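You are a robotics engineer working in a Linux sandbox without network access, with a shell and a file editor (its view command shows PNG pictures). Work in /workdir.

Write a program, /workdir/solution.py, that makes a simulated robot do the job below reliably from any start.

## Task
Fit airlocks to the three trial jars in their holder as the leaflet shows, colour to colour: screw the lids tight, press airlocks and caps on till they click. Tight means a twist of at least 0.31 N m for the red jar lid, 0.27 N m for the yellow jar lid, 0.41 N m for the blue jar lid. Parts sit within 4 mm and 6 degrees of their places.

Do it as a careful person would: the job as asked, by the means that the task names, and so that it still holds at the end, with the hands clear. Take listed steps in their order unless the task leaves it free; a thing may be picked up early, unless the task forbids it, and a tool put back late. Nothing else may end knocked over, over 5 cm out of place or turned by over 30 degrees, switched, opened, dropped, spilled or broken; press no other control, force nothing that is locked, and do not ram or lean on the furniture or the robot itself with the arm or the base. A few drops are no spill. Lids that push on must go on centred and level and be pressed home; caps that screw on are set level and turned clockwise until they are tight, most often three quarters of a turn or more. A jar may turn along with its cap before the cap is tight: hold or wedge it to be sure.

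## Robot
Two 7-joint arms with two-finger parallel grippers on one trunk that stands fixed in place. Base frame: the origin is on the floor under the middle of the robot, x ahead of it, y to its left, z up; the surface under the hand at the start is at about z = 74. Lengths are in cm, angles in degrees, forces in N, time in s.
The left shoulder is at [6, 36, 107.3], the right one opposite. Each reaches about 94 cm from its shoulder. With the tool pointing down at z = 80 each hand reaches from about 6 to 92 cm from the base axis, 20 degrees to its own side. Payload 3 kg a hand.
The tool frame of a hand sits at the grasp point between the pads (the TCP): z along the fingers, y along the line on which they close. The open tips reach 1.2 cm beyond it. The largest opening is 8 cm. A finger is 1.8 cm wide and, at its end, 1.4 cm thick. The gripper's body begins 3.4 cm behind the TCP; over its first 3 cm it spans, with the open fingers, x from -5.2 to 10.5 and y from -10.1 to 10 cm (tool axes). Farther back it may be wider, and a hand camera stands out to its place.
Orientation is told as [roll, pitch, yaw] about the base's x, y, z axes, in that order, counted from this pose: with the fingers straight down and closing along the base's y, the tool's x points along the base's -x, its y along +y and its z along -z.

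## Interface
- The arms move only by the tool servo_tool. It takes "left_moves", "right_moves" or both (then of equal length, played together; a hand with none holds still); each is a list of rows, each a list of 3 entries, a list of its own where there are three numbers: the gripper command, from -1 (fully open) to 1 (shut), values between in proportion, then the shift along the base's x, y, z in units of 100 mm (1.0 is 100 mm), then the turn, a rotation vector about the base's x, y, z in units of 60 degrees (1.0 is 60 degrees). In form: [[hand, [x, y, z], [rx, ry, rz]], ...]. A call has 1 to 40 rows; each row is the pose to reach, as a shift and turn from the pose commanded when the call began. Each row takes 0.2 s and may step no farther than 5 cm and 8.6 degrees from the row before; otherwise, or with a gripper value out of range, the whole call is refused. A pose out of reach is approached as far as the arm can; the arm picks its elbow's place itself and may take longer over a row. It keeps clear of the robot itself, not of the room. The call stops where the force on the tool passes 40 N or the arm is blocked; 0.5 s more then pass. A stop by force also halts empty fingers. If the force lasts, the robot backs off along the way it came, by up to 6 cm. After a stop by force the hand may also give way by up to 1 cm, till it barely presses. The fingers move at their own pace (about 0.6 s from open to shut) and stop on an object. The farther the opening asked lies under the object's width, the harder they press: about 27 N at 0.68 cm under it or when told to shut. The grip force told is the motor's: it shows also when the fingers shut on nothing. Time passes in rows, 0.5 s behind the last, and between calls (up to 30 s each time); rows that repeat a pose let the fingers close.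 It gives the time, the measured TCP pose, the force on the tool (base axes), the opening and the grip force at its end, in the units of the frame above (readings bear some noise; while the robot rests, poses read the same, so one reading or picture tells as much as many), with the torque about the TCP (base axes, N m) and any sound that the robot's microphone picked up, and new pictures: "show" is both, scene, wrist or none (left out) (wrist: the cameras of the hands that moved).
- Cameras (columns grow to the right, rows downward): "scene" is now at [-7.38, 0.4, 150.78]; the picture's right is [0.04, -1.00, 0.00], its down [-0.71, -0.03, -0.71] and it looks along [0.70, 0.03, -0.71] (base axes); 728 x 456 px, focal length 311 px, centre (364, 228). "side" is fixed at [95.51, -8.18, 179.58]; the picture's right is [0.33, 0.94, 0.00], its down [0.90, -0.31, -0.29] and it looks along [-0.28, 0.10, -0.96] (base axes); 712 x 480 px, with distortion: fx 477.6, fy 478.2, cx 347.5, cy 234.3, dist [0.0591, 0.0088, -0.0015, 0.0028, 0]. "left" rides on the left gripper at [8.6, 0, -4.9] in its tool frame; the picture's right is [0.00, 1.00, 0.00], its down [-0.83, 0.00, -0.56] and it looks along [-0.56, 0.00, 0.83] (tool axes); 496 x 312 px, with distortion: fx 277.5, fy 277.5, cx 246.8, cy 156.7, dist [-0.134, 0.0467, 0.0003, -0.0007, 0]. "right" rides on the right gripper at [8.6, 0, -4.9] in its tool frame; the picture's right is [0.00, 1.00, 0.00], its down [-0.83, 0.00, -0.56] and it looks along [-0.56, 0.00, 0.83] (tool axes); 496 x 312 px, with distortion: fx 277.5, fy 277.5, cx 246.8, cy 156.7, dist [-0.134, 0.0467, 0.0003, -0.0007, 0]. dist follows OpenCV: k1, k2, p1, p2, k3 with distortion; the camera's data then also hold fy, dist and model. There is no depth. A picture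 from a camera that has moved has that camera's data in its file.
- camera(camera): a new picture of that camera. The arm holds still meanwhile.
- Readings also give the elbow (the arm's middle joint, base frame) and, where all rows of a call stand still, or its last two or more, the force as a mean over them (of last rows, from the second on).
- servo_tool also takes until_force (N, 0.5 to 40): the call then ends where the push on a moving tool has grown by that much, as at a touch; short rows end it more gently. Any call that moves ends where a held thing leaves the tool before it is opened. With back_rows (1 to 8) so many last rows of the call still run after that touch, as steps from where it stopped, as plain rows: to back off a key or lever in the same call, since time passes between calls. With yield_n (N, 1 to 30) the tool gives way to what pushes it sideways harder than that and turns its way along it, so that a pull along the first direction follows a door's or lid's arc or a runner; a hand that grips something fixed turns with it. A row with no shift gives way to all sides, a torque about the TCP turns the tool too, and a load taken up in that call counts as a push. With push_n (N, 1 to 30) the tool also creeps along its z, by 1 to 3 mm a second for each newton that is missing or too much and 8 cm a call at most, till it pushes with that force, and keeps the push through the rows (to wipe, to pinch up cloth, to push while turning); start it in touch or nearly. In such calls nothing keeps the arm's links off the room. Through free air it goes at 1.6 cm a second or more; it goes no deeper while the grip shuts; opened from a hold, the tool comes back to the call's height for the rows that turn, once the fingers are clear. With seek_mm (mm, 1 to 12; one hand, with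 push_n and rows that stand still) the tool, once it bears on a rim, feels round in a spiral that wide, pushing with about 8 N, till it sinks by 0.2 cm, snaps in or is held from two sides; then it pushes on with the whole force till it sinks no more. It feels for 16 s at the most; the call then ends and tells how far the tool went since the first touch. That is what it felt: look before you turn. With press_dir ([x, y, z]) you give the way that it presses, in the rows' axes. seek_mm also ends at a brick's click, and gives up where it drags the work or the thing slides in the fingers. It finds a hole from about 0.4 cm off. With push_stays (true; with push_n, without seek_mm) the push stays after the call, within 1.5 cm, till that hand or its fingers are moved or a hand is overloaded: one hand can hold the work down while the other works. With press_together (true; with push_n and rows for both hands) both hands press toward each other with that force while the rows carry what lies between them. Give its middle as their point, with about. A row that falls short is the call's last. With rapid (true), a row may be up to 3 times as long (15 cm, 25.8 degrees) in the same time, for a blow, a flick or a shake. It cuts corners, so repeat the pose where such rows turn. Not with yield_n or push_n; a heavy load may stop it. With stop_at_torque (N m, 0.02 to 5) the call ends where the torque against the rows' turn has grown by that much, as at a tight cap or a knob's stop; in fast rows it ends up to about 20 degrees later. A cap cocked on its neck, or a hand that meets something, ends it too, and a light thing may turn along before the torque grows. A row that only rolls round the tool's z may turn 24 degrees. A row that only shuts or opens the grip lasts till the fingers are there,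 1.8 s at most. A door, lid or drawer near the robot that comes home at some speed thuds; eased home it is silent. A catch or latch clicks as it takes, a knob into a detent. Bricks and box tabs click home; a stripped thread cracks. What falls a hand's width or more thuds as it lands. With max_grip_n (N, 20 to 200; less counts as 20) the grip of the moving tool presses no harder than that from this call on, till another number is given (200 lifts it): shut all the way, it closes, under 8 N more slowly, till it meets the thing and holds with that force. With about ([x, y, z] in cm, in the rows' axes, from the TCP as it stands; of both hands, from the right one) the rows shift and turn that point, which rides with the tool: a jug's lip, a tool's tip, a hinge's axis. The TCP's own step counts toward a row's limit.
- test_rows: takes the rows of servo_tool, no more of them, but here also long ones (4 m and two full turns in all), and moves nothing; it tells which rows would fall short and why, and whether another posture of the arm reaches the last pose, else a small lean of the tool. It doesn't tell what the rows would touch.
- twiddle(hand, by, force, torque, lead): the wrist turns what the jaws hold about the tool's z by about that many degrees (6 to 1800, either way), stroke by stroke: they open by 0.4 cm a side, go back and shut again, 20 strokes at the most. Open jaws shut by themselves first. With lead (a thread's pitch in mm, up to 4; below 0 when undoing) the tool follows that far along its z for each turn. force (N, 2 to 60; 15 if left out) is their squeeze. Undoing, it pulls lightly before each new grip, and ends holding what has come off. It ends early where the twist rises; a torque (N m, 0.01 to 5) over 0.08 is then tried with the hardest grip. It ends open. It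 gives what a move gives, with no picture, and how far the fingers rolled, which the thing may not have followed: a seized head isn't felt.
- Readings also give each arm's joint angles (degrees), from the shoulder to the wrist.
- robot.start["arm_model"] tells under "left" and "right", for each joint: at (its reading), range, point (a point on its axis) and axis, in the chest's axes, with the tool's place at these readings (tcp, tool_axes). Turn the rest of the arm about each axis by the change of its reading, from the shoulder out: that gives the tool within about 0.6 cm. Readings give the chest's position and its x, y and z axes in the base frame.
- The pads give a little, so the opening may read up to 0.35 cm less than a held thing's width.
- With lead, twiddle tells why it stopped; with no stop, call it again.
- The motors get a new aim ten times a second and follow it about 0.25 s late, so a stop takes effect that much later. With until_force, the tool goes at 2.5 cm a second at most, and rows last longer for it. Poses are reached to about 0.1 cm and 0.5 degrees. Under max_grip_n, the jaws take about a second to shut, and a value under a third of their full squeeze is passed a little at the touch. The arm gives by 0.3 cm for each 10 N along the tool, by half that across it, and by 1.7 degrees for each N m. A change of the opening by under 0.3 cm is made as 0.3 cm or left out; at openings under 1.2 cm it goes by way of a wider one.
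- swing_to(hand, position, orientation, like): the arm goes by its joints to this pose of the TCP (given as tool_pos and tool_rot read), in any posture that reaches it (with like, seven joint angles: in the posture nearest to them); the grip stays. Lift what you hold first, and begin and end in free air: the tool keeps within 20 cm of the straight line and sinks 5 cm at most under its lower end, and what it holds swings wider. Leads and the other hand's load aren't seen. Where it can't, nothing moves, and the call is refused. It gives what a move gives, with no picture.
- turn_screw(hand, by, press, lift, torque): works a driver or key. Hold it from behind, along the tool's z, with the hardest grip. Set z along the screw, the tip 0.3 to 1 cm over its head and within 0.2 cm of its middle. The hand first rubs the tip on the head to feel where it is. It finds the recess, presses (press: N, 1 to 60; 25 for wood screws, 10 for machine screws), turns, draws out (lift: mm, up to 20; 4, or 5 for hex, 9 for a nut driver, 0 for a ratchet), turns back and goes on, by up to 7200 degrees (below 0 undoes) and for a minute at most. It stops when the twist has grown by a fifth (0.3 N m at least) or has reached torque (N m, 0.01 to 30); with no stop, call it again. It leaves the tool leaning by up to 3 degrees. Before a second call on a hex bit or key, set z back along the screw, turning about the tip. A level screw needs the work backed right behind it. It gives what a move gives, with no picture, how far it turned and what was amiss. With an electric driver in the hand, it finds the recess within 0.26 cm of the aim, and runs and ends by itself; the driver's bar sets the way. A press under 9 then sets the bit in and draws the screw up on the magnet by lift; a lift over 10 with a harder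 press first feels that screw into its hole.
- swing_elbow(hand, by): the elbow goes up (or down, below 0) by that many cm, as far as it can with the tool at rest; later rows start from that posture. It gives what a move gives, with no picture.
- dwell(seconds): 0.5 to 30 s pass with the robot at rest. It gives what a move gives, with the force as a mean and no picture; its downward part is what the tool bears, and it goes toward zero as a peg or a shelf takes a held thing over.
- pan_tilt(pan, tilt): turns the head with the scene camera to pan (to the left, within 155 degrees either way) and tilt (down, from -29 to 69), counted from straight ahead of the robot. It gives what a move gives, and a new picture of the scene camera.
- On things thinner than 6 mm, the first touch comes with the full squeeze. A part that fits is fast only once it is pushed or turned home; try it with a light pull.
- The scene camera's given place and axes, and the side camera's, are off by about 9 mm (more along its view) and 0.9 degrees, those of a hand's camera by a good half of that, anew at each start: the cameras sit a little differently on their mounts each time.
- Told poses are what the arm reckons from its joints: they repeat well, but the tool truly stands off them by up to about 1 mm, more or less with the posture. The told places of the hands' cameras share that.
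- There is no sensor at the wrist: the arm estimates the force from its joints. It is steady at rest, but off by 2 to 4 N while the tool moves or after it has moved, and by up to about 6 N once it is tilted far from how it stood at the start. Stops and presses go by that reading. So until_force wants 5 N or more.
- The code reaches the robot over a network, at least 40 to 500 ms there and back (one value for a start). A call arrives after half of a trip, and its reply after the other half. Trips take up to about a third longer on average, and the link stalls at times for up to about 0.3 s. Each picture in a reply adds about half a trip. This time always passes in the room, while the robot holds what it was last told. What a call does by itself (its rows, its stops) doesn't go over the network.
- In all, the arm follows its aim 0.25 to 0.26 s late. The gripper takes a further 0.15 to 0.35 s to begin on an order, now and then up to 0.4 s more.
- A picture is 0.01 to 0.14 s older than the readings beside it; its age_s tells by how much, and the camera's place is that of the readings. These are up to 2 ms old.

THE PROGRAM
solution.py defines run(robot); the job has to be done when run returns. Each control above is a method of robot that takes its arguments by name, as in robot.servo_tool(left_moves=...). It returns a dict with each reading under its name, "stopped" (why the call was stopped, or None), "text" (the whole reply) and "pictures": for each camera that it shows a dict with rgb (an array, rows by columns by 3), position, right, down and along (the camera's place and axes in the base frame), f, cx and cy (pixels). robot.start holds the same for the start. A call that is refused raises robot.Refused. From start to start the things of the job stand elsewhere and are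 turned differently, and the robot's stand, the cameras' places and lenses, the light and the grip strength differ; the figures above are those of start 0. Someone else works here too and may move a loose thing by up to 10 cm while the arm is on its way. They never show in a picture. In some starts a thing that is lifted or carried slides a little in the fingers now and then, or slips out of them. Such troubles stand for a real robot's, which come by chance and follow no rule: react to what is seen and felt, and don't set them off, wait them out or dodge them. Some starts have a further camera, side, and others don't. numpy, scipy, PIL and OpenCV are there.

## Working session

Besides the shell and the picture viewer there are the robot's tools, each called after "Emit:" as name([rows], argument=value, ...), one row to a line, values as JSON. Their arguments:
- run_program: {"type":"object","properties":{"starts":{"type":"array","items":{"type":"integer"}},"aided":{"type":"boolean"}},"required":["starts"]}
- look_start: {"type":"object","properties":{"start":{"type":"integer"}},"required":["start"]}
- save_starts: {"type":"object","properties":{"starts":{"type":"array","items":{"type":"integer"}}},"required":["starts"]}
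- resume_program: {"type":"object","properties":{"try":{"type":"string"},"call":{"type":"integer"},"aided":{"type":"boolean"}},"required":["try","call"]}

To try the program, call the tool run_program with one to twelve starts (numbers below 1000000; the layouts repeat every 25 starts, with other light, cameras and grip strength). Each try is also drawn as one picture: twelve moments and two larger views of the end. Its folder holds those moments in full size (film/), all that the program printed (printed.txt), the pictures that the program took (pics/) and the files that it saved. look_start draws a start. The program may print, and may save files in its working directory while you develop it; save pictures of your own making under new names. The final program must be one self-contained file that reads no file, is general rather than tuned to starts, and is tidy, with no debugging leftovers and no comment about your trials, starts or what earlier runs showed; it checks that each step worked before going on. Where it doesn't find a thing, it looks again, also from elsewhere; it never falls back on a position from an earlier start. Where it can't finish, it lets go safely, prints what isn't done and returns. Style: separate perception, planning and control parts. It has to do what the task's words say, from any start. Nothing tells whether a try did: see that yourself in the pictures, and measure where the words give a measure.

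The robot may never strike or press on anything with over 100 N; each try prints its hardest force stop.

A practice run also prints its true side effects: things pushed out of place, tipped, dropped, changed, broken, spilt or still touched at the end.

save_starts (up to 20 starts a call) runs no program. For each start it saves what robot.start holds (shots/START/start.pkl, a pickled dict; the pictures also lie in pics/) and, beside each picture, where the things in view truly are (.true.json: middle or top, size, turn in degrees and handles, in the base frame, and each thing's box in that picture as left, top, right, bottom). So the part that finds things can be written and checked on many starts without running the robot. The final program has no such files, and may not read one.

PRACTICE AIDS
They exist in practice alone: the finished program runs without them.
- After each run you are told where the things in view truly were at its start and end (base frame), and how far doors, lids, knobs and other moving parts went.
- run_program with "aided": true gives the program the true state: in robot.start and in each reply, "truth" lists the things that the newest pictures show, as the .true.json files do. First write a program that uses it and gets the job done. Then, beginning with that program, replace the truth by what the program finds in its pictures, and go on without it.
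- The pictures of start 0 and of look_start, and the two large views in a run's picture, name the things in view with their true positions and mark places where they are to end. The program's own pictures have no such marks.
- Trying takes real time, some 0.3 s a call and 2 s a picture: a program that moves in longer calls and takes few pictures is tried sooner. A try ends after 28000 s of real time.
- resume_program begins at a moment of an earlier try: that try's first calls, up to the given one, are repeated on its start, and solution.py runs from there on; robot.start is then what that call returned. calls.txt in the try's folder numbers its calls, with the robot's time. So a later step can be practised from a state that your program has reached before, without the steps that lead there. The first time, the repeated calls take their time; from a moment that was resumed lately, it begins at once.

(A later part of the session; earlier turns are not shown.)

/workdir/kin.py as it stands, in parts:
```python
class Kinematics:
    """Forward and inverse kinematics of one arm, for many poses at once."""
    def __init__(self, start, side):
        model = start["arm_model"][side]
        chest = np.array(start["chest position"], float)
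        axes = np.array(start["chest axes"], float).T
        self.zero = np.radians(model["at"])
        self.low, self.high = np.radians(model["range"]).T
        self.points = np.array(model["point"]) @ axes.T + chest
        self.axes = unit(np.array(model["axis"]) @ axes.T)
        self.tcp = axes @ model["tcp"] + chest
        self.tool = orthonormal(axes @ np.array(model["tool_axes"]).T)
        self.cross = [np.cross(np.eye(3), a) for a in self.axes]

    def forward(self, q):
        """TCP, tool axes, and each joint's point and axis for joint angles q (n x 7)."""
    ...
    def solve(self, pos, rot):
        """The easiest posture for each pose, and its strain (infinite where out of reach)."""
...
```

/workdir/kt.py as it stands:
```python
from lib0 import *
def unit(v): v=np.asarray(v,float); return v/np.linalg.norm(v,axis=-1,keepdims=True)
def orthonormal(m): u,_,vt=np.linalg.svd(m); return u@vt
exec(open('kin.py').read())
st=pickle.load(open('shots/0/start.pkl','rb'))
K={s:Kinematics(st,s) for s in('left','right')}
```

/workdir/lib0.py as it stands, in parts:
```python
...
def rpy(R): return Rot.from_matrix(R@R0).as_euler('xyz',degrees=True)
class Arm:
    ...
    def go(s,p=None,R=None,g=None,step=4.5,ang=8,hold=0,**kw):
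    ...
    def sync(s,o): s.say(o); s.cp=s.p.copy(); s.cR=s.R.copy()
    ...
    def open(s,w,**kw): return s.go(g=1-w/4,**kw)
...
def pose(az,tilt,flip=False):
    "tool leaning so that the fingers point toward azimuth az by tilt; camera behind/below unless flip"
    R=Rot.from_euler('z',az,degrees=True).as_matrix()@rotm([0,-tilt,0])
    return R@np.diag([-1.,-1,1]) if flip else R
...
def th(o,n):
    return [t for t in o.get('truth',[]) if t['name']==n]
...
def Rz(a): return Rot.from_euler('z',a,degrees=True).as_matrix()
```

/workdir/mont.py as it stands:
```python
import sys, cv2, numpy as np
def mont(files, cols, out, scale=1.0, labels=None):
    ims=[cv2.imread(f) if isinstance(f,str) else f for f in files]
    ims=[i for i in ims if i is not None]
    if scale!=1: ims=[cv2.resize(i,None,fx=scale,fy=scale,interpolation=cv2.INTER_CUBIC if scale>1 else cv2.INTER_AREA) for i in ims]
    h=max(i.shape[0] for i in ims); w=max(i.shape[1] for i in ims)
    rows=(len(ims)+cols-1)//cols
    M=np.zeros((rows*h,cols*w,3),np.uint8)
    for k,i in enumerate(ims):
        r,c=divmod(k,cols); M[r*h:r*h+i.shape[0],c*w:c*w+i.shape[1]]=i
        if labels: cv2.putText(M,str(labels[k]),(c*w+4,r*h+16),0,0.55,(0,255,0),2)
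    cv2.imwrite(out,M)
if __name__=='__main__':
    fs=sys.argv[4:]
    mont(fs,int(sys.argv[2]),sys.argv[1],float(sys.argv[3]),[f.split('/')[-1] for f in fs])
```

View /workdir/v/a.png

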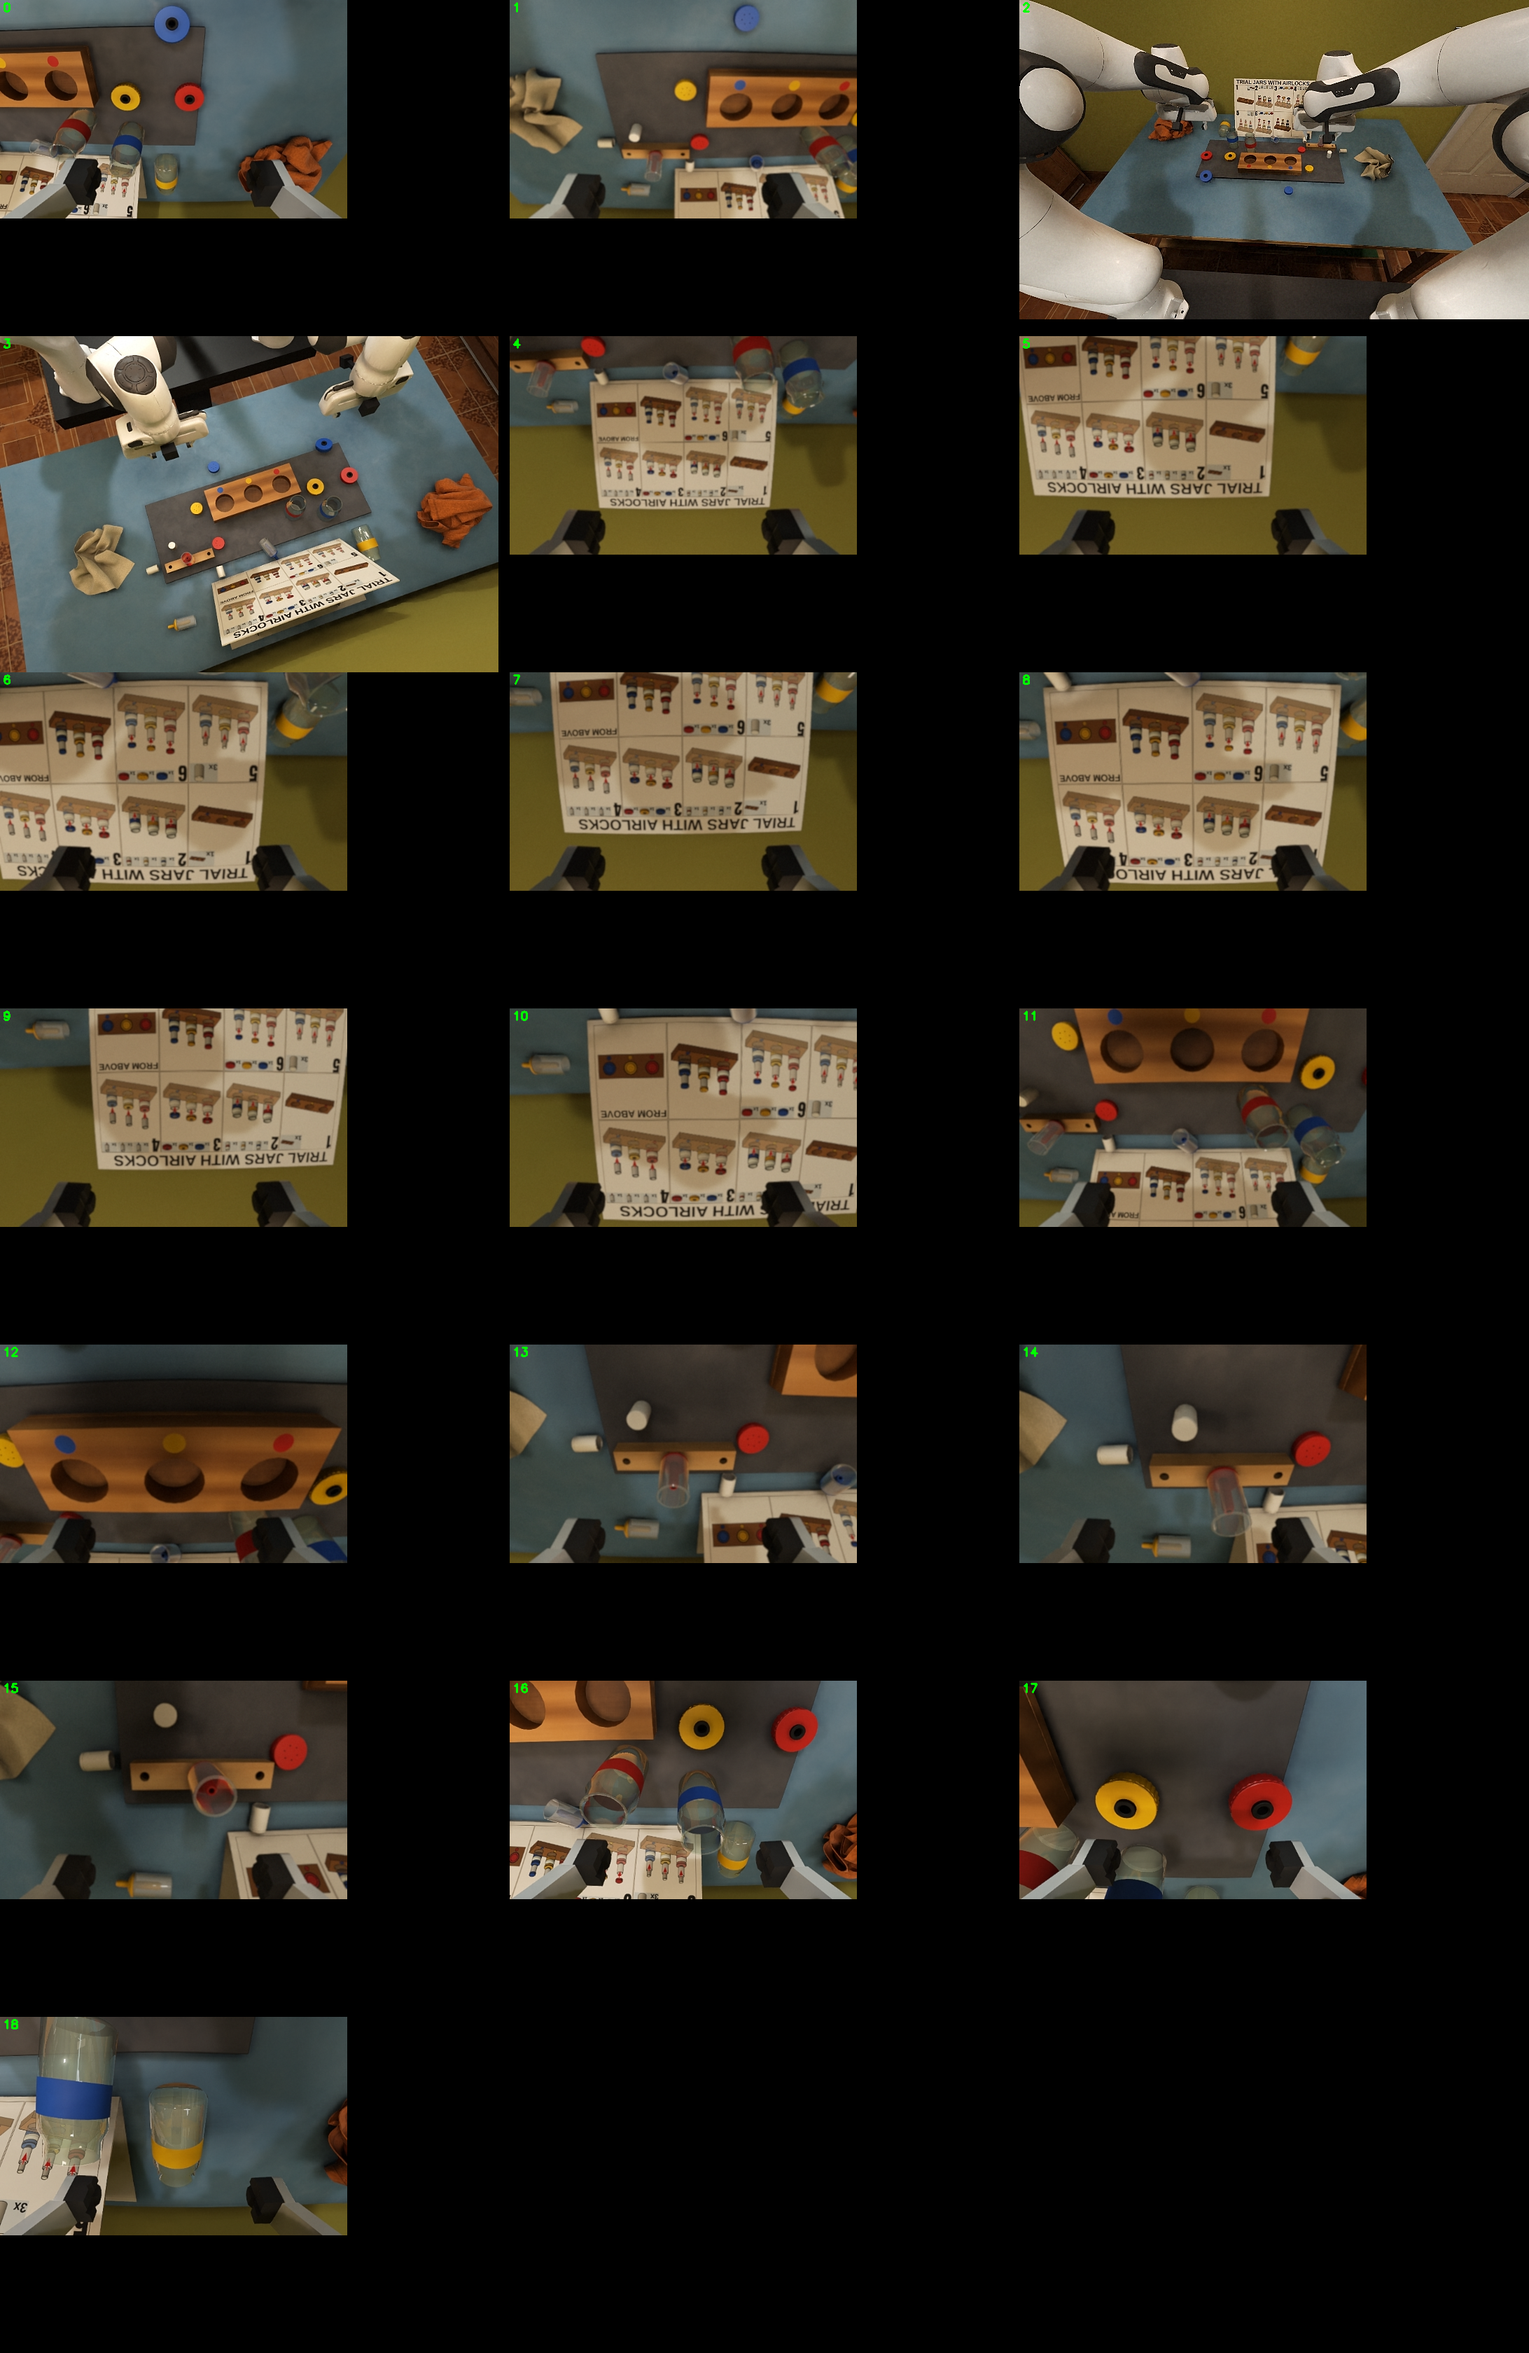

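```bash
cd /workdir; cat > t1.py <<'E'
from kt import *
print(np.degrees(K['left'].low),np.degrees(K['left'].high))
for side in('left','right'):
  for x in(59.7,69.7):
    for y in(-18.5,-9,0,10,20.5):
        R=pose(0,90,True); p=np.array([x-0.7,y,84]); q,s=K[side].solve(p,R)
        _,_,P,_=K[side].forward(q)
        out=f'{side} {x} {y} hold {s[0]:.2f} {np.round(np.degrees(q[0]))} wrist {np.round(P[0,5])} elbow {np.round(P[0,3])} | up'
        for lean in(0,20):
          for a in(25,-25):
            R=Rz(a)@pose(180,lean); q,s=K[side].solve([x,y,87],R); out+=f' {s[0]:.2f}'
        print(out)
print(pose(0,90,True),pose(180,20))
E
python t1.py; cat runs/008_start0/printed.txt | head -30 | cut -c1-200
```

```text
[-164.  -99. -164.    6. -164.  -33. -209.] [164.  99. 164. 174. 164. 179. 119.]
left 59.7 -18.5 hold 0.01 [  70.   57.  -16.   88. -108.   63.  -27.] wrist [ 38. -14.  92.] elbow [ 19.   8. 118.] | up 0.00 0.00 0.00 inf
left 59.7 -9 hold 0.01 [  69.   49.  -18.  106. -116.   65.  -16.] wrist [38. -7. 92.] elbow [ 19.  10. 122.] | up 0.00 0.00 0.00 0.00
left 59.7 0 hold 0.01 [  66.   43.  -20.  120. -125.   68.   -8.] wrist [38.  1. 93.] elbow [ 20.  12. 125.] | up 0.00 0.00 0.00 0.00
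left 59.7 10 hold 0.04 [  69.   40.  -29.  131. -133.   69.    4.] wrist [38.  9. 93.] elbow [ 19.  13. 127.] | up 0.00 0.00 0.00 0.01
left 59.7 20.5 hold 0.16 [  80.   48.  -46.  139. -139.   66.   22.] wrist [38. 17. 92.] elbow [ 17.  10. 124.] | up 0.00 0.04 0.00 0.03
left 69.7 -18.5 hold 0.01 [  57.   67.  -12.   69. -113.   57.  -34.] wrist [ 48. -14.  91.] elbow [ 25.  10. 112.] | up inf inf inf inf
left 69.7 -9 hold 0.02 [  62.   58.  -23.   89. -118.   55.  -19.] wrist [48. -6. 92.] elbow [ 23.  10. 118.] | up 0.00 0.00 inf inf
left 69.7 0 hold 0.02 [  61.   51.  -25.  103. -128.   58.   -8.] wrist [48.  1. 93.] elbow [ 23.  12. 121.] | up 0.00 0.00 0.00 0.22
left 69.7 10 hold 0.08 [  69.   53.  -40.  114. -134.   54.    8.] wrist [48.  9. 93.] elbow [ 21.  11. 121.] | up 0.00 0.01 0.00 0.01
left 69.7 20.5 hold 0.22 [  76.   63.  -53.  121. -141.   52.   29.] wrist [48. 16. 92.] elbow [ 20.   8. 117.] | up 0.00 0.04 0.00 0.04
right 59.7 -18.5 hold 0.13 [  77.   45.  -42.  138. -138.   67.   18.] wrist [ 38. -16.  92.] elbow [ 17. -11. 125.] | up 0.03 0.00 0.03 0.00
right 59.7 -9 hold 0.04 [  68.   40.  -27.  131. -132.   69.    2.] wrist [38. -9. 93.] elbow [ 19. -13. 127.] | up 0.00 0.00 0.00 0.00
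right 59.7 0 hold 0.01 [  66.   42.  -20.  120. -125.   68.   -8.] wrist [38. -1. 93.] elbow [ 20. -12. 125.] | up 0.00 0.00 0.00 0.00
right 59.7 10 hold 0.01 [  69.   49.  -18.  105. -116.   65.  -17.] wrist [38.  7. 92.] elbow [ 19. -10. 122.] | up 0.00 0.00 0.00 0.00
right 59.7 20.5 hold 0.01 [  70.   60.  -16.   84. -106.   63.  -30.] wrist [38. 16. 92.] elbow [ 19.  -7. 116.] | up 0.00 0.00 inf 0.07
right 69.7 -18.5 hold 0.19 [  75.   61.  -51.  120. -140.   52.   25.] wrist [ 48. -15.  92.] elbow [ 20.  -9. 118.] | up 0.03 0.00 0.04 0.00
right 69.7 -9 hold 0.07 [  68.   52.  -38.  113. -134.   55.    6.] wrist [48. -8. 93.] elbow [ 22. -11. 121.] | up 0.01 0.00 0.01 0.00
right 69.7 0 hold 0.02 [  61.   51.  -25.  103. -128.   58.   -8.] wrist [48. -1. 93.] elbow [ 23. -12. 121.] | up 0.00 0.00 0.19 0.00
right 69.7 10 hold 0.02 [  62.   59.  -22.   88. -117.   55.  -20.] wrist [48.  7. 92.] elbow [ 23. -10. 117.] | up 0.00 0.00 inf inf
right 69.7 20.5 hold 0.03 [  56.   69.   -9.   64. -112.   58.  -38.] wrist [48. 15. 91.] elbow [ 25. -10. 111.] | up inf inf inf inf
[[ 0.  0.  1.]
 [ 0. -1.  0.]
 [ 1.  0. -0.]] [[ 0.93969262 -0.         -0.34202014]
 [-0.         -1.          0.        ]
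 [-0.34202014  0.         -0.93969262]]
l 110.7 [64.68 15.44 86.18] [ -0.2  -0.1 -60.2] w 7.99 0.0 f [-0.6 -0.5  0.2] m [-0.03 -0.24 -0.13]  | jar [64.7, 15.4, 81.4] y143 t0 | lid [64.7, 15.4, 86.6] y-126 t0
l 115.0 [64.68 15.45 86.19] [-0.  -0.2 70. ] w 7.99 0.1 f [ 0.7  0.1 -1.2] m [ 0.06 -0.01  0.01]  | jar [64.7, 15.4, 81.4] y143 t0 | lid [64.7, 15.4, 86.6] y-126 t0
l 117.4 [64.69 15.44 86.19] [ 0.  -0.2 69.8] w 5.4 26.8 f [ 1.1  0.1 -1.2] m [0.04 0.02 0.03]  | jar [64.7, 15.4, 81.4] y143 t0 | lid [64.7, 15.4, 86.6] y-126 t0
l 119.2 [64.8  15.38 86.17] [-0.1 -0.2 40. ] w 5.4 27.2 f [-1.5 -0.1 10.8] m [ 0.01 -0.17  0.25]  | jar [64.8, 15.4, 81.4] y119 t0 | lid [64.8, 15.4, 86.6] y-155 t0
l 121.1 [64.75 15.39 86.16] [ 0.  -0.5 10. ] w 5.4 27.3 f [ 0.3 -0.8  6.8] m [ 0.08 -0.05  0.03]  | jar [64.8, 15.4, 81.4] y90 t0 | lid [64.8, 15.4, 86.6] y175 t0
l 123.0 [64.81 15.41 86.16] [  0.1  -0.4 -19.9] w 5.4 26.8 f [0.7 0.6 7.7] m [ 0.11 -0.05  0.14]  | jar [64.8, 15.4, 81.4] y60 t0 | lid [64.8, 15.4, 86.6] y145 t0
l 124.8 [64.79 15.38 86.16] [  0.1  -0.5 -50.2] w 5.4 27.0 f [ 0.3 -0.1  7. ] m [0.12 0.   0.2 ]  | jar [64.8, 15.4, 81.4] y30 t0 | lid [64.8, 15.4, 86.6] y115 t0
l 126.7 [64.77 15.38 86.16] [  0.1  -0.5 -80.2] w 5.4 26.5 f [ 0.  -1.   6.6] m [0.02 0.   0.15]  | jar [64.8, 15.4, 81.4] y0 t0 | lid [64.8, 15.4, 86.6] y85 t0
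l 128.6 [64.73 15.36 86.18] [   0.2   -0.3 -109.9] w 5.4 26.7 f [ 1.  -0.8  6.8] m [-0.1   0.02  0.15]  | jar [64.8, 15.4, 81.4] y-30 t0 | lid [64.8, 15.4, 86.6] y55 t0
l 130.5 [64.72 15.4  86.17] [   0.1   -0.2 -140.2] w 5.4 27.0 f [ 0.3 -0.2  7.3] m [0.15 0.01 0.03]  | jar [64.8, 15.4, 81.4] y-60 t0 | lid [64.8, 15.4, 86.6] y25 t0
l 132.4 [64.71 15.38 86.17] [   0.    -0.1 -170.2] w 5.4 26.9 f [-0.7 -1.6  8.4] m [0.26 0.11 0.04]  | jar [64.7, 15.4, 81.4] y-90 t0 | lid [64.7, 15.4, 86.6] y-5 t0
l 134.2 [64.73 15.43 86.14] [  0.    0.1 160. ] w 5.4 26.7 f [-0.9 -1.2  7.7] m [ 0.07 -0.06  0.06]  | jar [64.8, 15.4, 81.4] y-120 t0 | lid [64.8, 15.4, 86.6] y-35 t0
l 136.7 [64.72 15.43 86.14] [  0.    0.1 160.1] w 7.99 0.1 f [ 0.5 -1.3 -2.1] m [ 0.04 -0.14  0.02]  | jar [64.7, 15.4, 81.4] y-120 t0 | lid [64.7, 15.4, 86.6] y-35 t0
l 141.2 [64.7  15.45 85.75] [ -0.3  -0.4 -60.1] w 7.99 0.0 f [-0.6 -0.5  0.1] m [ 0.09 -0.21  0.19]  | jar [64.7, 15.4, 81.4] y-120 t0 | lid [64.7, 15.4, 86.6] y-35 t0
l 149.4 [64.65 15.43 85.75] [  0.2  -0.1 179.9] w 6.94 0.1 f [ 0.1 -1.  -1.2] m [-0.06 -0.07 -0.03] {'fingers rolled': '120.0', 'strokes': '2'} | jar [64.7, 15.4, 81.4] y120 t0 | lid [64.7, 15.4, 86.6
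time_s: 149.4
left_tool_pos: [64.65, 15.43, 85.75]
left_tool_rot: [0.2, -0.1, 179.9]
left_wrist_force: [0.1, -1.0, -1.2]
left_mean force: [0.06, -0.99, -1.23]
left_moment: [-0.06, -0.07, -0.03]
left_grip_width: 6.94
left_grip_force: 0.1
left_joint angles: [-15.6, 35.9, 37.0, 110.1, -30.1, 44.1, -141.7]
left_elbow: [30.3, 37.59, 128.99]
right_tool_pos: [50.01, -30.0, 108.03]
right_tool_rot: [0.0, 0
```

```bash
cd /workdir; cat > ex1.py <<'E'
import time
def unit(v): v=np.asarray(v,float); return v/np.linalg.norm(v,axis=-1,keepdims=True)
def orthonormal(m): u,_,vt=np.linalg.svd(m); return u@vt
def swing(A,k,p,R):
    q,st=k.solve(p,R); o=A.r.swing_to(hand=A.side,position=list(map(float,p)),orientation=list(rpy(R)),like=list(np.degrees(q[0]))); A.sync(o); A.cp=np.array(p,float); A.cR=R; return o
def turn(A,deg,step,**kw):
    n=int(np.ceil(abs(deg)/step)); rows=[[A.g,[0,0,0],[0,0,deg*(i+1)/n/60]] for i in range(n)]
    o=A.r.servo_tool(**{A.side+'_moves':rows},**kw); A.sync(o); return o
def run(robot):
    t0=time.time(); o=robot.start
    L=Arm(robot,'left'); R=Arm(robot,'right'); kl=Kinematics(o,'left'); kr=Kinematics(o,'right')
    L.watch=R.watch=('red trial jar','red jar lid')
    jar=np.array(th(o,'red trial jar')[0]['centre']); lid=np.array(th(o,'red jar lid')[0]['centre']); H=np.array([64.7,15.5,0])
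    R.go([48,-25,104])
    Rj=pose(-60,0)
    L.go(jar+[0,0,14],Rj); L.go(jar+[0,0,2.4]); L.go(g=1); L.go(jar+[0,0,9]); L.go(H+[0,0,89]); L.go(H+[0,0,83.3],until_force=8); L.go(g=-1); L.go(H+[0,0,94])
    Rl=pose(80,0)
    swing(L,kl,lid+[0,0,17],Rl); L.go([lid[0],lid[1],76.4]); L.go(g=1); L.go([lid[0],lid[1],91]); L.go(H+[0,0,89.5]); L.go(H+[0,0,87],until_force=6)
    turn(L,-290,20,push_n=8)
    z=L.p[2]; L.go(g=-1); L.go(H+[0,0,L.p[2]+0.3]); turn(L,290,24); L.go(H+[0,0,z]); L.go(g=1)
    turn(L,-290,20,push_n=8)
    L.go(g=-1); L.go(H+[0,0,93]); 
    swing(L,kl,H+[0,0,93],Rz(20)@pose(180,18))
    print('wall',time.time()-t0)
    Rh=pose(0,90,True)
    R.g=-0.85; R.go(); swing(R,kr,H+[-10,0,87],Rh); R.go(H+[-6,0,84.1]); R.go(H+[-0.7,0,84.1],until_force=10,show='both'); R.go(g=1)
    L.go(H+[0,0,87.1],until_force=10); L.go(g=1,show='both'); robot.camera(camera='side')
    for i in range(9):
        turn(L,-5,2.5); print('   R',L.o['right_tool_pos'],L.o['right_wrist_force'],L.o['right_moment'])
    robot.camera(camera='side')
    print('wall',time.time()-t0)
E
cat lib0.py kin.py ex1.py > solution.py
```

```text
(no output)
```

Emit:
run_program(starts=[0], aided=true)

```text
start 0: the program ran to its end; ended at 84 s after 43 calls; force stops 0; side effects: al jar red is still touched; al lid red is still touched; picture: runs/014_start0/film.png
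truly, at the start (base frame, cm): red trial jar middle [73.8, 16.3, 80.4], turned 172.0 degrees; white float middle [84.0, -11.3, 75.1], turned -92.0 degrees; yellow trial jar middle [90.6, 33.3, 76.7], turned -91.0 degrees; white float middle [76.7, -30.6, 75.1], turned 2.0 degrees; blue trial jar middle [77.5, 26.0, 80.4], turned -90.0 degrees; white float middle [72.1, -22.7, 76.6], turned 26.0 degrees; red jar lid middle [68.5, 37.9, 75.9], turned -17.0 degrees; red airlock middle [78.0, -19.0, 79.3], turned -90.0 degrees; red airlock cap middle [75.7, -9.3, 75.6], turned 15.0 degrees; yellow jar lid middle [68.5, 26.0, 75.9], turned -90.0 degrees; yellow airlock middle [94.2, -26.4, 75.7], turned -5.0 degrees; yellow airlock cap middle [62.8, -12.4, 75.6], turned 103.0 degrees; blue jar lid middle [55.6, 34.6, 75.9], turned 12.0 degrees; blue airlock middle [83.0, 5.1, 76.3], turned 15.0 degrees; blue airlock cap middle [50.5, -2.9, 74.6], turned 40.0 degrees; jar holder middle [64.0, 6.0, 76.8], turned -90.0 degrees
truly, at the end (base frame, cm): red trial jar middle [65.0, 15.5, 81.4], turned 87.0 degrees; white float middle [84.0, -11.3, 75.1], turned -92.0 degrees; yellow trial jar middle [90.6, 33.3, 76.7], turned -91.0 degrees; white float middle [76.7, -30.6, 75.1], turned 2.0 degrees; blue trial jar middle [77.5, 26.0, 80.4], turned -90.0 degrees; white float middle [72.1, -22.7, 76.6], turned 26.0 degrees; red jar lid middle [65.0, 15.6, 86.6], turned 79.0 degrees; red airlock middle [78.0, -19.0, 79.3], turned -90.0 degrees; red airlock cap middle [75.7, -9.3, 75.6], turned 15.0 degrees; yellow jar lid middle [68.5, 26.0, 75.9], turned -90.0 degrees; yellow airlock middle [94.2, -26.4, 75.7], turned -5.0 degrees; yellow airlock cap middle [62.8, -12.4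, 75.6], turned 103.0 degrees; blue jar lid middle [55.5, 34.6, 75.8], turned 12.0 degrees; blue airlock middle [83.1, 5.1, 76.3], turned 12.0 degrees; blue airlock cap middle [50.5, -2.9, 74.6], turned 40.0 degrees; jar holder middle [64.0, 6.0, 76.8], turned -90.0 degrees
 ]  | jar [64.9, 15.5, 81.4] y107 t1 | lid [64.9, 15.6, 86.6] y123 t1
l 69.4 [64.72 15.52 87.09] [  -0.1  -17.9 -160. ] w 7.99 0.0 f [-0.4 -1.2  0. ] m [ 0.13 -0.06  0.03]  | jar [64.9, 15.5, 81.4] y107 t1 | lid [64.9, 15.6, 86.6] y123 t1
l 71.4 [64.73 15.51 87.11] [  -0.1  -17.8 -160. ] w 5.35 27.2 f [-0.1 -1.7 -0.3] m [ 0.13 -0.01  0.04]  | jar [64.9, 15.5, 81.4] y107 t1 | lid [64.9, 15.6, 86.6] y123 t1
l 73.5 [64.73 15.49 87.1 ] [  -0.1  -17.8 -164.7] w 5.35 26.8 f [-0.2 -0.8 -0.5] m [0.06 0.03 0.18]  | jar [64.9, 15.5, 81.4] y107 t1 | lid [64.9, 15.5, 86.6] y118 t1
   R [63.97, 15.5, 84.13] [-1.5, 3.8, 0.5] [0.28, 0.0, -0.23]
l 74.8 [64.69 15.52 87.1 ] [   0.   -17.7 -169.5] w 5.35 26.7 f [ 0.7 -0.1 -1.2] m [-0.03  0.06  0.33]  | jar [64.9, 15.5, 81.4] y106 t1 | lid [64.9, 15.5, 86.6] y114 t1
   R [63.94, 15.52, 84.13] [-1.7, 2.9, 0.7] [0.38, 0.18, -0.34]
l 76.1 [64.73 15.5  87.09] [  -0.3  -17.9 -174.2] w 5.35 26.9 f [ 2.  -0.2 -1.2] m [-0.03  0.07  0.34]  | jar [64.9, 15.5, 81.4] y104 t1 | lid [64.9, 15.5, 86.6] y109 t1
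   R [63.94, 15.5, 84.12] [-2.3, 3.2, 0.7] [0.28, 0.2, -0.42]
l 77.3 [64.68 15.49 87.08] [  -0.3  -17.7 -179. ] w 5.35 26.3 f [ 1.7 -0.5 -0.5] m [-0.02 -0.1   0.44]  | jar [64.9, 15.5, 81.4] y103 t0 | lid [64.9, 15.5, 86.6] y104 t0
   R [63.96, 15.5, 84.12] [-1.8, 3.0, 0.2] [0.24, 0.08, -0.49]
l 78.6 [64.7  15.48 87.09] [ -0.1 -18.  176.2] w 5.35 26.5 f [ 0.  -0.3 -0.1] m [ 0.14 -0.19  0.51]  | jar [64.9, 15.4, 81.4] y102 t1 | lid [64.9, 15.5, 86.6] y99 t1
   R [64.0, 15.47, 84.13] [-0.6, 3.1, 0.9] [0.19, 0.22, -0.79]
l 79.8 [64.69 15.5  87.07] [ -0.3 -17.9 171.3] w 5.35 26.8 f [ 0.7 -0.1  0.6] m [-0.05 -0.06  0.5 ]  | jar [64.9, 15.4, 81.4] y102 t0 | lid [64.9, 15.5, 86.6] y94 t0
   R [63.99, 15.48, 84.12] [-0.1, 2.6, 0.0] [0.21, 0.1, -0.84]
l 81.1 [64.7  15.5  87.07] [ -0.4 -17.8 166.6] w 5.35 26.5 f [ 1.2 -0.7 -1.4] m [ 0.1  -0.1   0.87]  | jar [64.9, 15.4, 81.4] y98 t0 | lid [64.9, 15.5, 86.6] y90 t0
   R [63.95, 15.5, 84.12] [-1.7, 4.2, 0.8] [0.12, 0.16, -1.15]
l 82.3 [64.75 15.5  87.07] [ -0.4 -18.  161.6] w 5.35 27.0 f [ 1.8 -0.6  0.1] m [ 0.14 -0.16  0.74]  | jar [64.9, 15.4, 81.4] y93 t0 | lid [64.9, 15.4, 86.6] y85 t1
   R [63.89, 15.47, 84.13] [-3.6, 3.4, 1.0] [0.28, 0.15, -1.1]
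l 83.6 [64.83 15.64 87.07] [ -0.2 -17.7 155.7] w 5.35 26.8 f [6.2 1.5 0.4] m [ 0.21 -0.24  0.51]  | jar [65.0, 15.5, 81.4] y87 t0 | lid [65.0, 15.5, 86.6] y79 t0
   R [63.67, 15.54, 84.13] [-8.3, 2.0, 1.8] [0.3, 0.09, -0.82]
wall 254.33459281921387
```

```bash
cd /workdir; cut -c1-220 runs/014_start0/printed.txt | head -36; ls runs/014_start0/pics/*.png; python - <<'E'
import glob,cv2
from mont import mont
f=sorted(glob.glob('runs/014_start0/pics/*side.png'))[1:]
ims=[cv2.imread(x)[100:380,200:600] for x in f]+[cv2.imread(x) for x in sorted(glob.glob('runs/014_start0/pics/*'+'t.png'))[-2:]]
mont(ims,2,'v/a.png',1.3)
E
```

```text
r 1.5 [ 48.02 -25.02 103.99] [ 0.2 -0.1  0.1] w 7.99 0.0 f [ 0.1  1.5 -1. ] m [-0.25  0.03  0.09]  | jar [73.8, 16.3, 80.4] y172 t0 | lid [68.5, 37.9, 75.9] y-17 t0
l 4.0 [73.76 16.26 94.37] [ -0.1   0.5 -60.1] w 7.99 0.1 f [ 0.3  0.2 -1.6] m [-0.02 -0.02 -0.04]  | jar [73.8, 16.3, 80.4] y172 t0 | lid [68.5, 37.9, 75.9] y-17 t0
l 5.5 [73.77 16.22 82.83] [  0.   -0.1 -59.9] w 7.99 0.1 f [ 0.4 -0.6 -0.3] m [ 0.07 -0.04  0.07]  | jar [73.8, 16.3, 80.4] y172 t0 | lid [68.5, 37.9, 75.9] y-17 t0
l 7.5 [73.77 16.26 82.78] [  0.   -0.1 -59.9] w 5.45 27.1 f [ 0.6 -0.9 -0.7] m [0.06 0.   0.1 ]  | jar [73.8, 16.3, 80.4] y172 t0 | lid [68.5, 37.9, 75.9] y-17 t0
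l 8.9 [73.75 16.3  89.35] [  0.   -0.1 -59.9] w 5.45 27.4 f [-0.1 -0.7 -1.3] m [ 0.01 -0.07  0.02]  | jar [73.8, 16.4, 87.0] y172 t0 | lid [68.5, 37.9, 75.9] y-17 t0
l 10.3 [64.69 15.48 88.95] [  0.   -0.1 -59.9] w 5.45 26.7 f [ 0.2 -0.6 -2.4] m [ 0.18 -0.07  0.09]  | jar [64.7, 15.5, 86.6] y172 t0 | lid [68.5, 37.9, 75.9] y-17 t0
l 13.7 [64.73 15.47 83.79] [  0.   -0.2 -59.9] w 5.45 26.9 f [-0.3 -0.9 -1.2] m [ 0.   -0.13  0.16] {'stopped': 'stopped in row 2 (left hand): the force on the tool changed by as much as was asked; the c'} | jar [64.7, 1
l 15.3 [64.73 15.47 83.79] [  0.   -0.2 -59.9] w 7.94 0.1 f [-0.7 -1.1 -0.8] m [ 0.   -0.12  0.16]  | jar [64.7, 15.5, 81.4] y172 t0 | lid [68.5, 37.9, 75.9] y-17 t0
l 16.8 [64.66 15.46 94.04] [  0.   -0.2 -59.9] w 7.94 0.1 f [-0.1  0.  -0.4] m [ 0.05 -0.17  0.11]  | jar [64.7, 15.5, 81.4] y172 t0 | lid [68.5, 37.9, 75.9] y-17 t0
l 20.6 [68.46 37.91 92.89] [ 0.2 -0.1 80.1] w 7.94 0.0 f [ 0.4 -0.1 -0.5] m [ 0.17 -0.22  0.12]  | jar [64.7, 15.5, 81.4] y172 t0 | lid [68.5, 37.9, 75.9] y-17 t0
l 22.2 [68.48 37.95 76.43] [ 0.2 -0.1 80. ] w 7.94 0.0 f [-0.1 -0.1  0.3] m [ 0.06 -0.17  0.02]  | jar [64.7, 15.5, 81.4] y172 t0 | lid [68.5, 37.9, 75.9] y-17 t0
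l 24.3 [68.46 37.86 76.4 ] [ 0.2 -0.2 79.9] w 5.4 26.8 f [ 0.1 -0.1  0.2] m [ 0.06 -0.12  0.07]  | jar [64.7, 15.5, 81.4] y172 t0 | lid [68.5, 37.9, 76.0] y-17 t0
l 26.1 [68.45 37.91 91.09] [ 0.2 -0.2 80. ] w 5.4 26.6 f [-0.2 -0.6 -0.7] m [ 0.03 -0.21  0.04]  | jar [64.7, 15.5, 81.4] y172 t0 | lid [68.5, 37.9, 90.6] y-17 t0
l 28.3 [64.7  15.41 89.46] [ 0.2  0.  79.9] w 5.4 26.5 f [-0.6 -1.1 -0.7] m [ 0.03 -0.06  0.06]  | jar [64.7, 15.5, 81.4] y172 t0 | lid [64.7, 15.4, 89.0] y-17 t0
l 30.3 [64.67 15.5  87.62] [ 0.1  0.1 80. ] w 5.4 26.8 f [-0.1 -0.7 -0.1] m [ 0.03 -0.05  0.15] {'stopped': 'stopped in row 1 (left hand): the force on the tool changed by as much as was asked; the c'} | jar [64.7, 15.5,
l 34.8 [64.76 15.41 87.32] [  0.    0.2 150. ] w 5.4 27.2 f [-0.3 -0.2  6. ] m [-0.03  0.03 -0.04]  | jar [64.8, 15.4, 81.4] y146 t0 | lid [64.8, 15.4, 86.9] y53 t0
l 36.9 [64.76 15.43 87.32] [  0.    0.2 150. ] w 7.99 0.1 f [-0.1 -0.2 -1.6] m [ 0.07 -0.07 -0.05]  | jar [64.8, 15.5, 81.4] y145 t0 | lid [64.8, 15.5, 86.9] y53 t0
l 38.0 [64.63 15.57 87.2 ] [  0.    0.2 150. ] w 7.99 0.0 f [ 0.  -0.4 -2.1] m [ 0.08 -0.03 -0.03]  | jar [64.8, 15.5, 81.4] y145 t0 | lid [64.8, 15.5, 86.9] y53 t0
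l 41.5 [64.63 15.54 87.24] [ 0.1 -0.1 80.4] w 7.99 0.1 f [-0.3 -0.5 -0.4] m [ 0.   -0.14  0.  ]  | jar [64.8, 15.5, 81.4] y145 t0 | lid [64.8, 15.5, 86.9] y53 t0
l 42.5 [64.68 15.59 87.31] [ 0.  0. 80.] w 7.99 0.1 f [-0.6 -0.7 -0.7] m [ 0.06 -0.17  0.05]  | jar [64.8, 15.5, 81.4] y145 t0 | lid [64.8, 15.5, 86.9] y53 t0
l 44.6 [64.68 15.57 87.31] [ 0.  0. 80.] w 5.4 27.6 f [-0.2 -0.8 -0.5] m [ 0.05 -0.12  0.06]  | jar [64.7, 15.5, 81.4] y145 t0 | lid [64.7, 15.5, 86.9] y53 t0
l 49.0 [64.76 15.39 87.02] [  0.2   0.2 150. ] w 5.4 27.0 f [ 1.6 -1.6  6.8] m [-0.13  0.16  0.1 ]  | jar [64.9, 15.4, 81.4] y107 t0 | lid [64.9, 15.4, 86.6] y123 t0
l 50.9 [64.75 15.4  87.02] [  0.3   0.2 150. ] w 7.99 0.0 f [ 0.9 -0.2 -0.6] m [0.01 0.11 0.03]  | jar [64.9, 15.4, 81.4] y107 t0 | lid [64.9, 15.4, 86.6] y123 t0
l 52.2 [64.62 15.71 92.58] [ -0.1  -0.1 150. ] w 7.99 0.0 f [-0.4 -1.2 -1.2] m [ 0.16 -0.25 -0.02]  | jar [64.9, 15.4, 81.4] y107 t0 | lid [64.9, 15.4, 86.6] y123 t0
l 54.7 [64.68 15.48 93.02] [  -0.1  -17.9 -159.9] w 7.99 0.1 f [-1.  -0.6 -1.6] m [-0.08 -0.12 -0.12]  | jar [64.9, 15.4, 81.4] y107 t0 | lid [64.9, 15.4, 86.6] y123 t0
wall 115.28759431838989
r 56.0 [ 48.01 -24.99 104.  ] [0.  0.  0.1] w 7.4 0.0 f [ 0.   1.2 -0.6] m [ 0.   -0.15  0.01]  | jar [64.9, 15.4, 81.4] y107 t0 | lid [64.9, 15.4, 86.6] y123 t0
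solution.py:148: UserWarning: Gimbal lock detected. Setting third angle to zero since it is not possible to uniquely determine all angles.
  R.g=-0.85; R.go(); swing(R,kr,H+[-10,0,87],Rh); R.go(H+[-6,0,84.1]); R.go(H+[-0.7,0,84.1],until_force=10,show='both'); R.go(g=1)
r 59.6 [54.68 15.54 87.01] [  51.5   89.7 -128.5] w 7.4 0.0 f [-1.1  4.   1.4] m [ 0.23  0.1  -0.24]  | jar [64.9, 15.4, 81.4] y107 t0 | lid [64.9, 15.4, 86.6] y123 t0
r 60.9 [58.64 15.53 84.17] [  47.9   89.8 -132.2] w 7.4 0.0 f [-2.   3.9  0.8] m [ 0.17  0.08 -0.33]  | jar [64.9, 15.4, 81.4] y107 t0 | lid [64.9, 15.4, 86.6] y123 t0
r 63.9 [63.98 15.54 84.1 ] [  38.    89.7 -142.1] w 7.4 0.1 f [-1.2  3.9  1. ] m [ 0.14  0.16 -0.29]  | jar [64.9, 15.4, 81.4] y107 t0 | lid [64.9, 15.4, 86.6] y123 t0
r 66.2 [63.97 15.52 84.13] [146.8  89.8 -33.3] w 5.48 26.7 f [-1.3  3.7  0.9] m [ 0.21  0.06 -0.2 ]  | jar [64.9, 15.5, 81.4] y107 t1 | lid [64.9, 15.6, 86.6] y123 t1
l 69.4 [64.72 15.52 87.09] [  -0.1  -17.9 -160. ] w 7.99 0.0 f [-0.4 -1.2  0. ] m [ 0.13 -0.06  0.03]  | jar [64.9, 15.5, 81.4] y107 t1 | lid [64.9, 15.6, 86.6] y123 t1
l 71.4 [64.73 15.51 87.11] [  -0.1  -17.8 -160. ] w 5.35 27.2 f [-0.1 -1.7 -0.3] m [ 0.13 -0.01  0.04]  | jar [64.9, 15.5, 81.4] y107 t1 | lid [64.9, 15.6, 86.6] y123 t1
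l 73.5 [64.73 15.49 87.1 ] [  -0.1  -17.8 -164.7] w 5.35 26.8 f [-0.2 -0.8 -0.5] m [0.06 0.03 0.18]  | jar [64.9, 15.5, 81.4] y107 t1 | lid [64.9, 15.5, 86.6] y118 t1
runs/014_start0/pics/000_left.png
runs/014_start0/pics/000_right.png
runs/014_start0/pics/000_scene.png
runs/014_start0/pics/000_side.png
runs/014_start0/pics/038_right.png
runs/014_start0/pics/038_scene.png
runs/014_start0/pics/042_left.png
runs/014_start0/pics/042_scene.png
runs/014_start0/pics/043_side.png
runs/014_start0/pics/055_side.png
```

View /workdir/v/a.png

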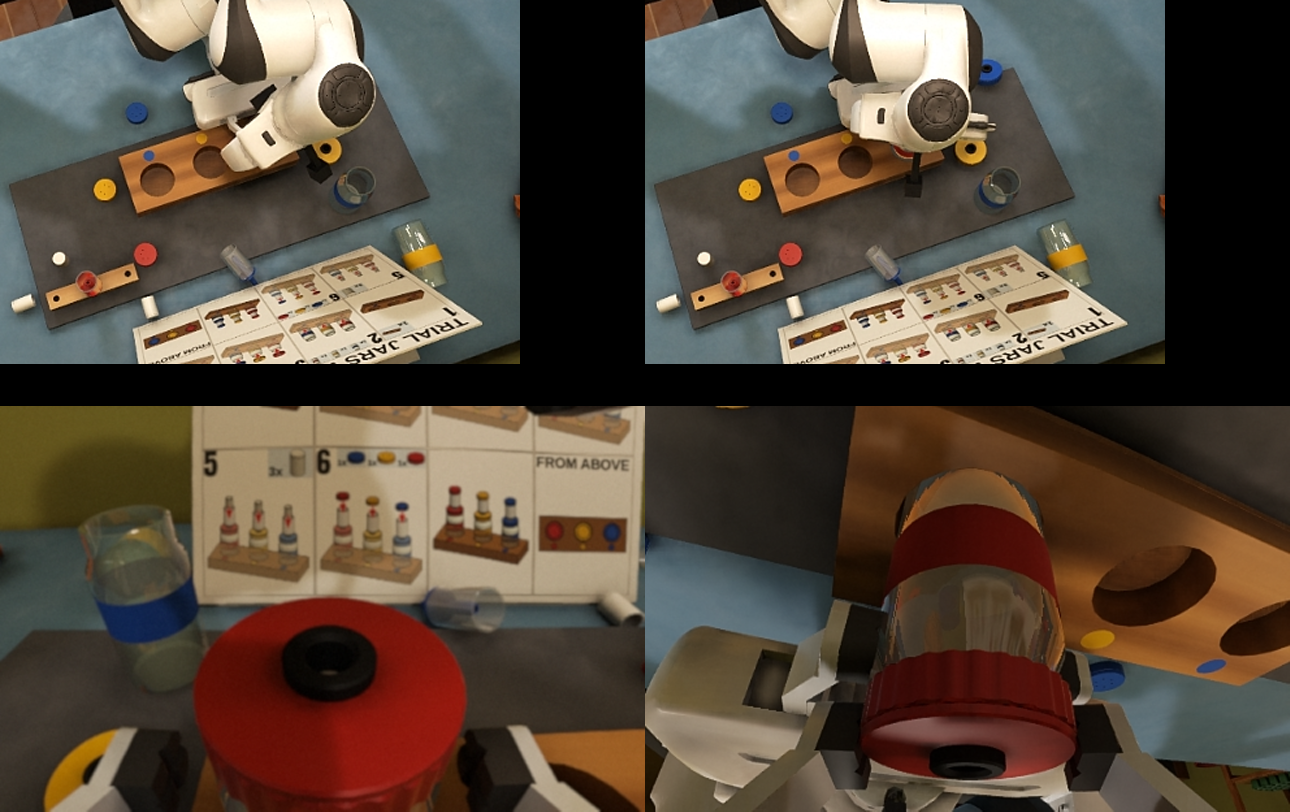

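```bash
cd /workdir
python - <<'E'
s=open('/workdir/ex1.py').read()
s=s[:s.index('def run(')]+'''def run(robot):
    t0=time.time(); o=robot.start; st=pickle.loads(bytes.fromhex(ST))
    L=Arm(robot,'left'); R=Arm(robot,'right'); kl=Kinematics(st,'left'); kr=Kinematics(st,'right')
    L.verbose=R.verbose=False
    L.go(g=-1); R.go(g=-0.85); L.go(L.cp+[0,0,8]); R.go(R.cp+[-8,0,3]); swing(L,kl,[55,40,104],pose(0,0)); swing(R,kr,[55,-10,104],pose(0,0))
    R.verbose=True; R.watch=('red airlock',); R.cut=160
    a=np.array([78,-19,79.3]); R.go(a+[0,0,12],g=-0.4); R.go(a+[0,0,2.6]); R.go(g=1,show='wrist'); R.go(a+[0,0,19]); R.go([64.8,15.5,97],show='both')
    lid=np.array(th(R.o,'red jar lid')[0]['centre']); off=R.p-np.array(th(R.o,'red airlock')[0]['centre']); print(lid,off)
    top=lid+[0,0,0.95+3.9]+off
    for d in(0.6,0.45,0.3,0.15):
        R.verbose=False; R.go(top+[d,0,0.5]); R.verbose=True; R.go(top+[d,0,-2],until_force=5,step=0.3); print('  depth',d,round(top[2]-R.p[2],2))
    for f in(8,14,20,26): R.go(push_n=f,hold=6)
    R.verbose=False; R.go(g=-0.4); R.go(top+[0,0,6],show='wrist'); R.verbose=True
    al=np.array(th(R.o,'red airlock')[0]['centre']); print(al)
    R.watch=('white float',); R.cut=60
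    f=np.array([72.1,-22.7,76.6]); R.verbose=False; R.go([72.1,-22.7,98]); R.go(f+[0,0,5],g=0); R.go(f+[0,0,1.85]); R.go(g=1,show='wrist'); R.go(f+[0,0,23]); R.verbose=True; R.go(al+[0,0,8.5],show='wrist')
    R.go(al+[0,0,3.9+1.3],until_force=5,show='wrist'); R.go(g=0.2); R.go(al+[0,0,9],show='wrist')
    R.watch=('red airlock cap','red airlock'); R.cut=160
    c=np.array([75.7,-9.3,75.6]); R.verbose=False; R.go([75.7,-9.3,100],g=-0.5); R.go(c+[0,0,4]); R.go(c+[0,0,0.9]); R.go(g=1,show='wrist'); R.go(c+[0,0,24]); R.go(al+[0,0,7],show='wrist'); R.verbose=True
    top=al+[0,0,3.9+0.6+0.9]
    for d in(0.45,0.3,0.15,0):
        R.verbose=False; R.go(top+[d,0,0.5]); R.verbose=True; R.go(top+[d,0,-2],until_force=5,step=0.3); print('  depth',d,round(top[2]-R.p[2],2))
    for f in(8,14,20): R.go(push_n=f,hold=6)
    R.go(g=-0.5); R.go(top+[0,0,4],show='wrist'); R.go(g=1); R.go(top+[0,0,-1],until_force=5); R.go(push_n=30,hold=8); R.go(top+[0,0,6],show='wrist')
    print('wall',time.time()-t0)
'''
import pickle
st=pickle.load(open('/workdir/shots/0/start.pkl','rb'))
print(st.keys())
import json
s=s.replace("pickle.loads(bytes.fromhex(ST))",json.dumps({k:st[k] for k in('arm_model','chest position','chest axes')}))
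open('/workdir/ex1.py','w').write(s)
E
cat lib0.py kin.py ex1.py > solution.py
```

```text
dict_keys(['stopped', 'text', 'time_s', 'left_tool_pos', 'left_tool_rot', 'left_wrist_force', 'left_moment', 'left_grip_width', 'left_grip_force', 'left_joint angles', 'left_elbow', 'right_tool_pos', 'right_tool_rot', 'right_wrist_force', 'right_moment', 'right_grip_width', 'right_grip_force', 'right_joint angles', 'right_elbow', 'chest position', 'chest axes', 'head pan, tilt', 'pictures', 'arm_model'])
```

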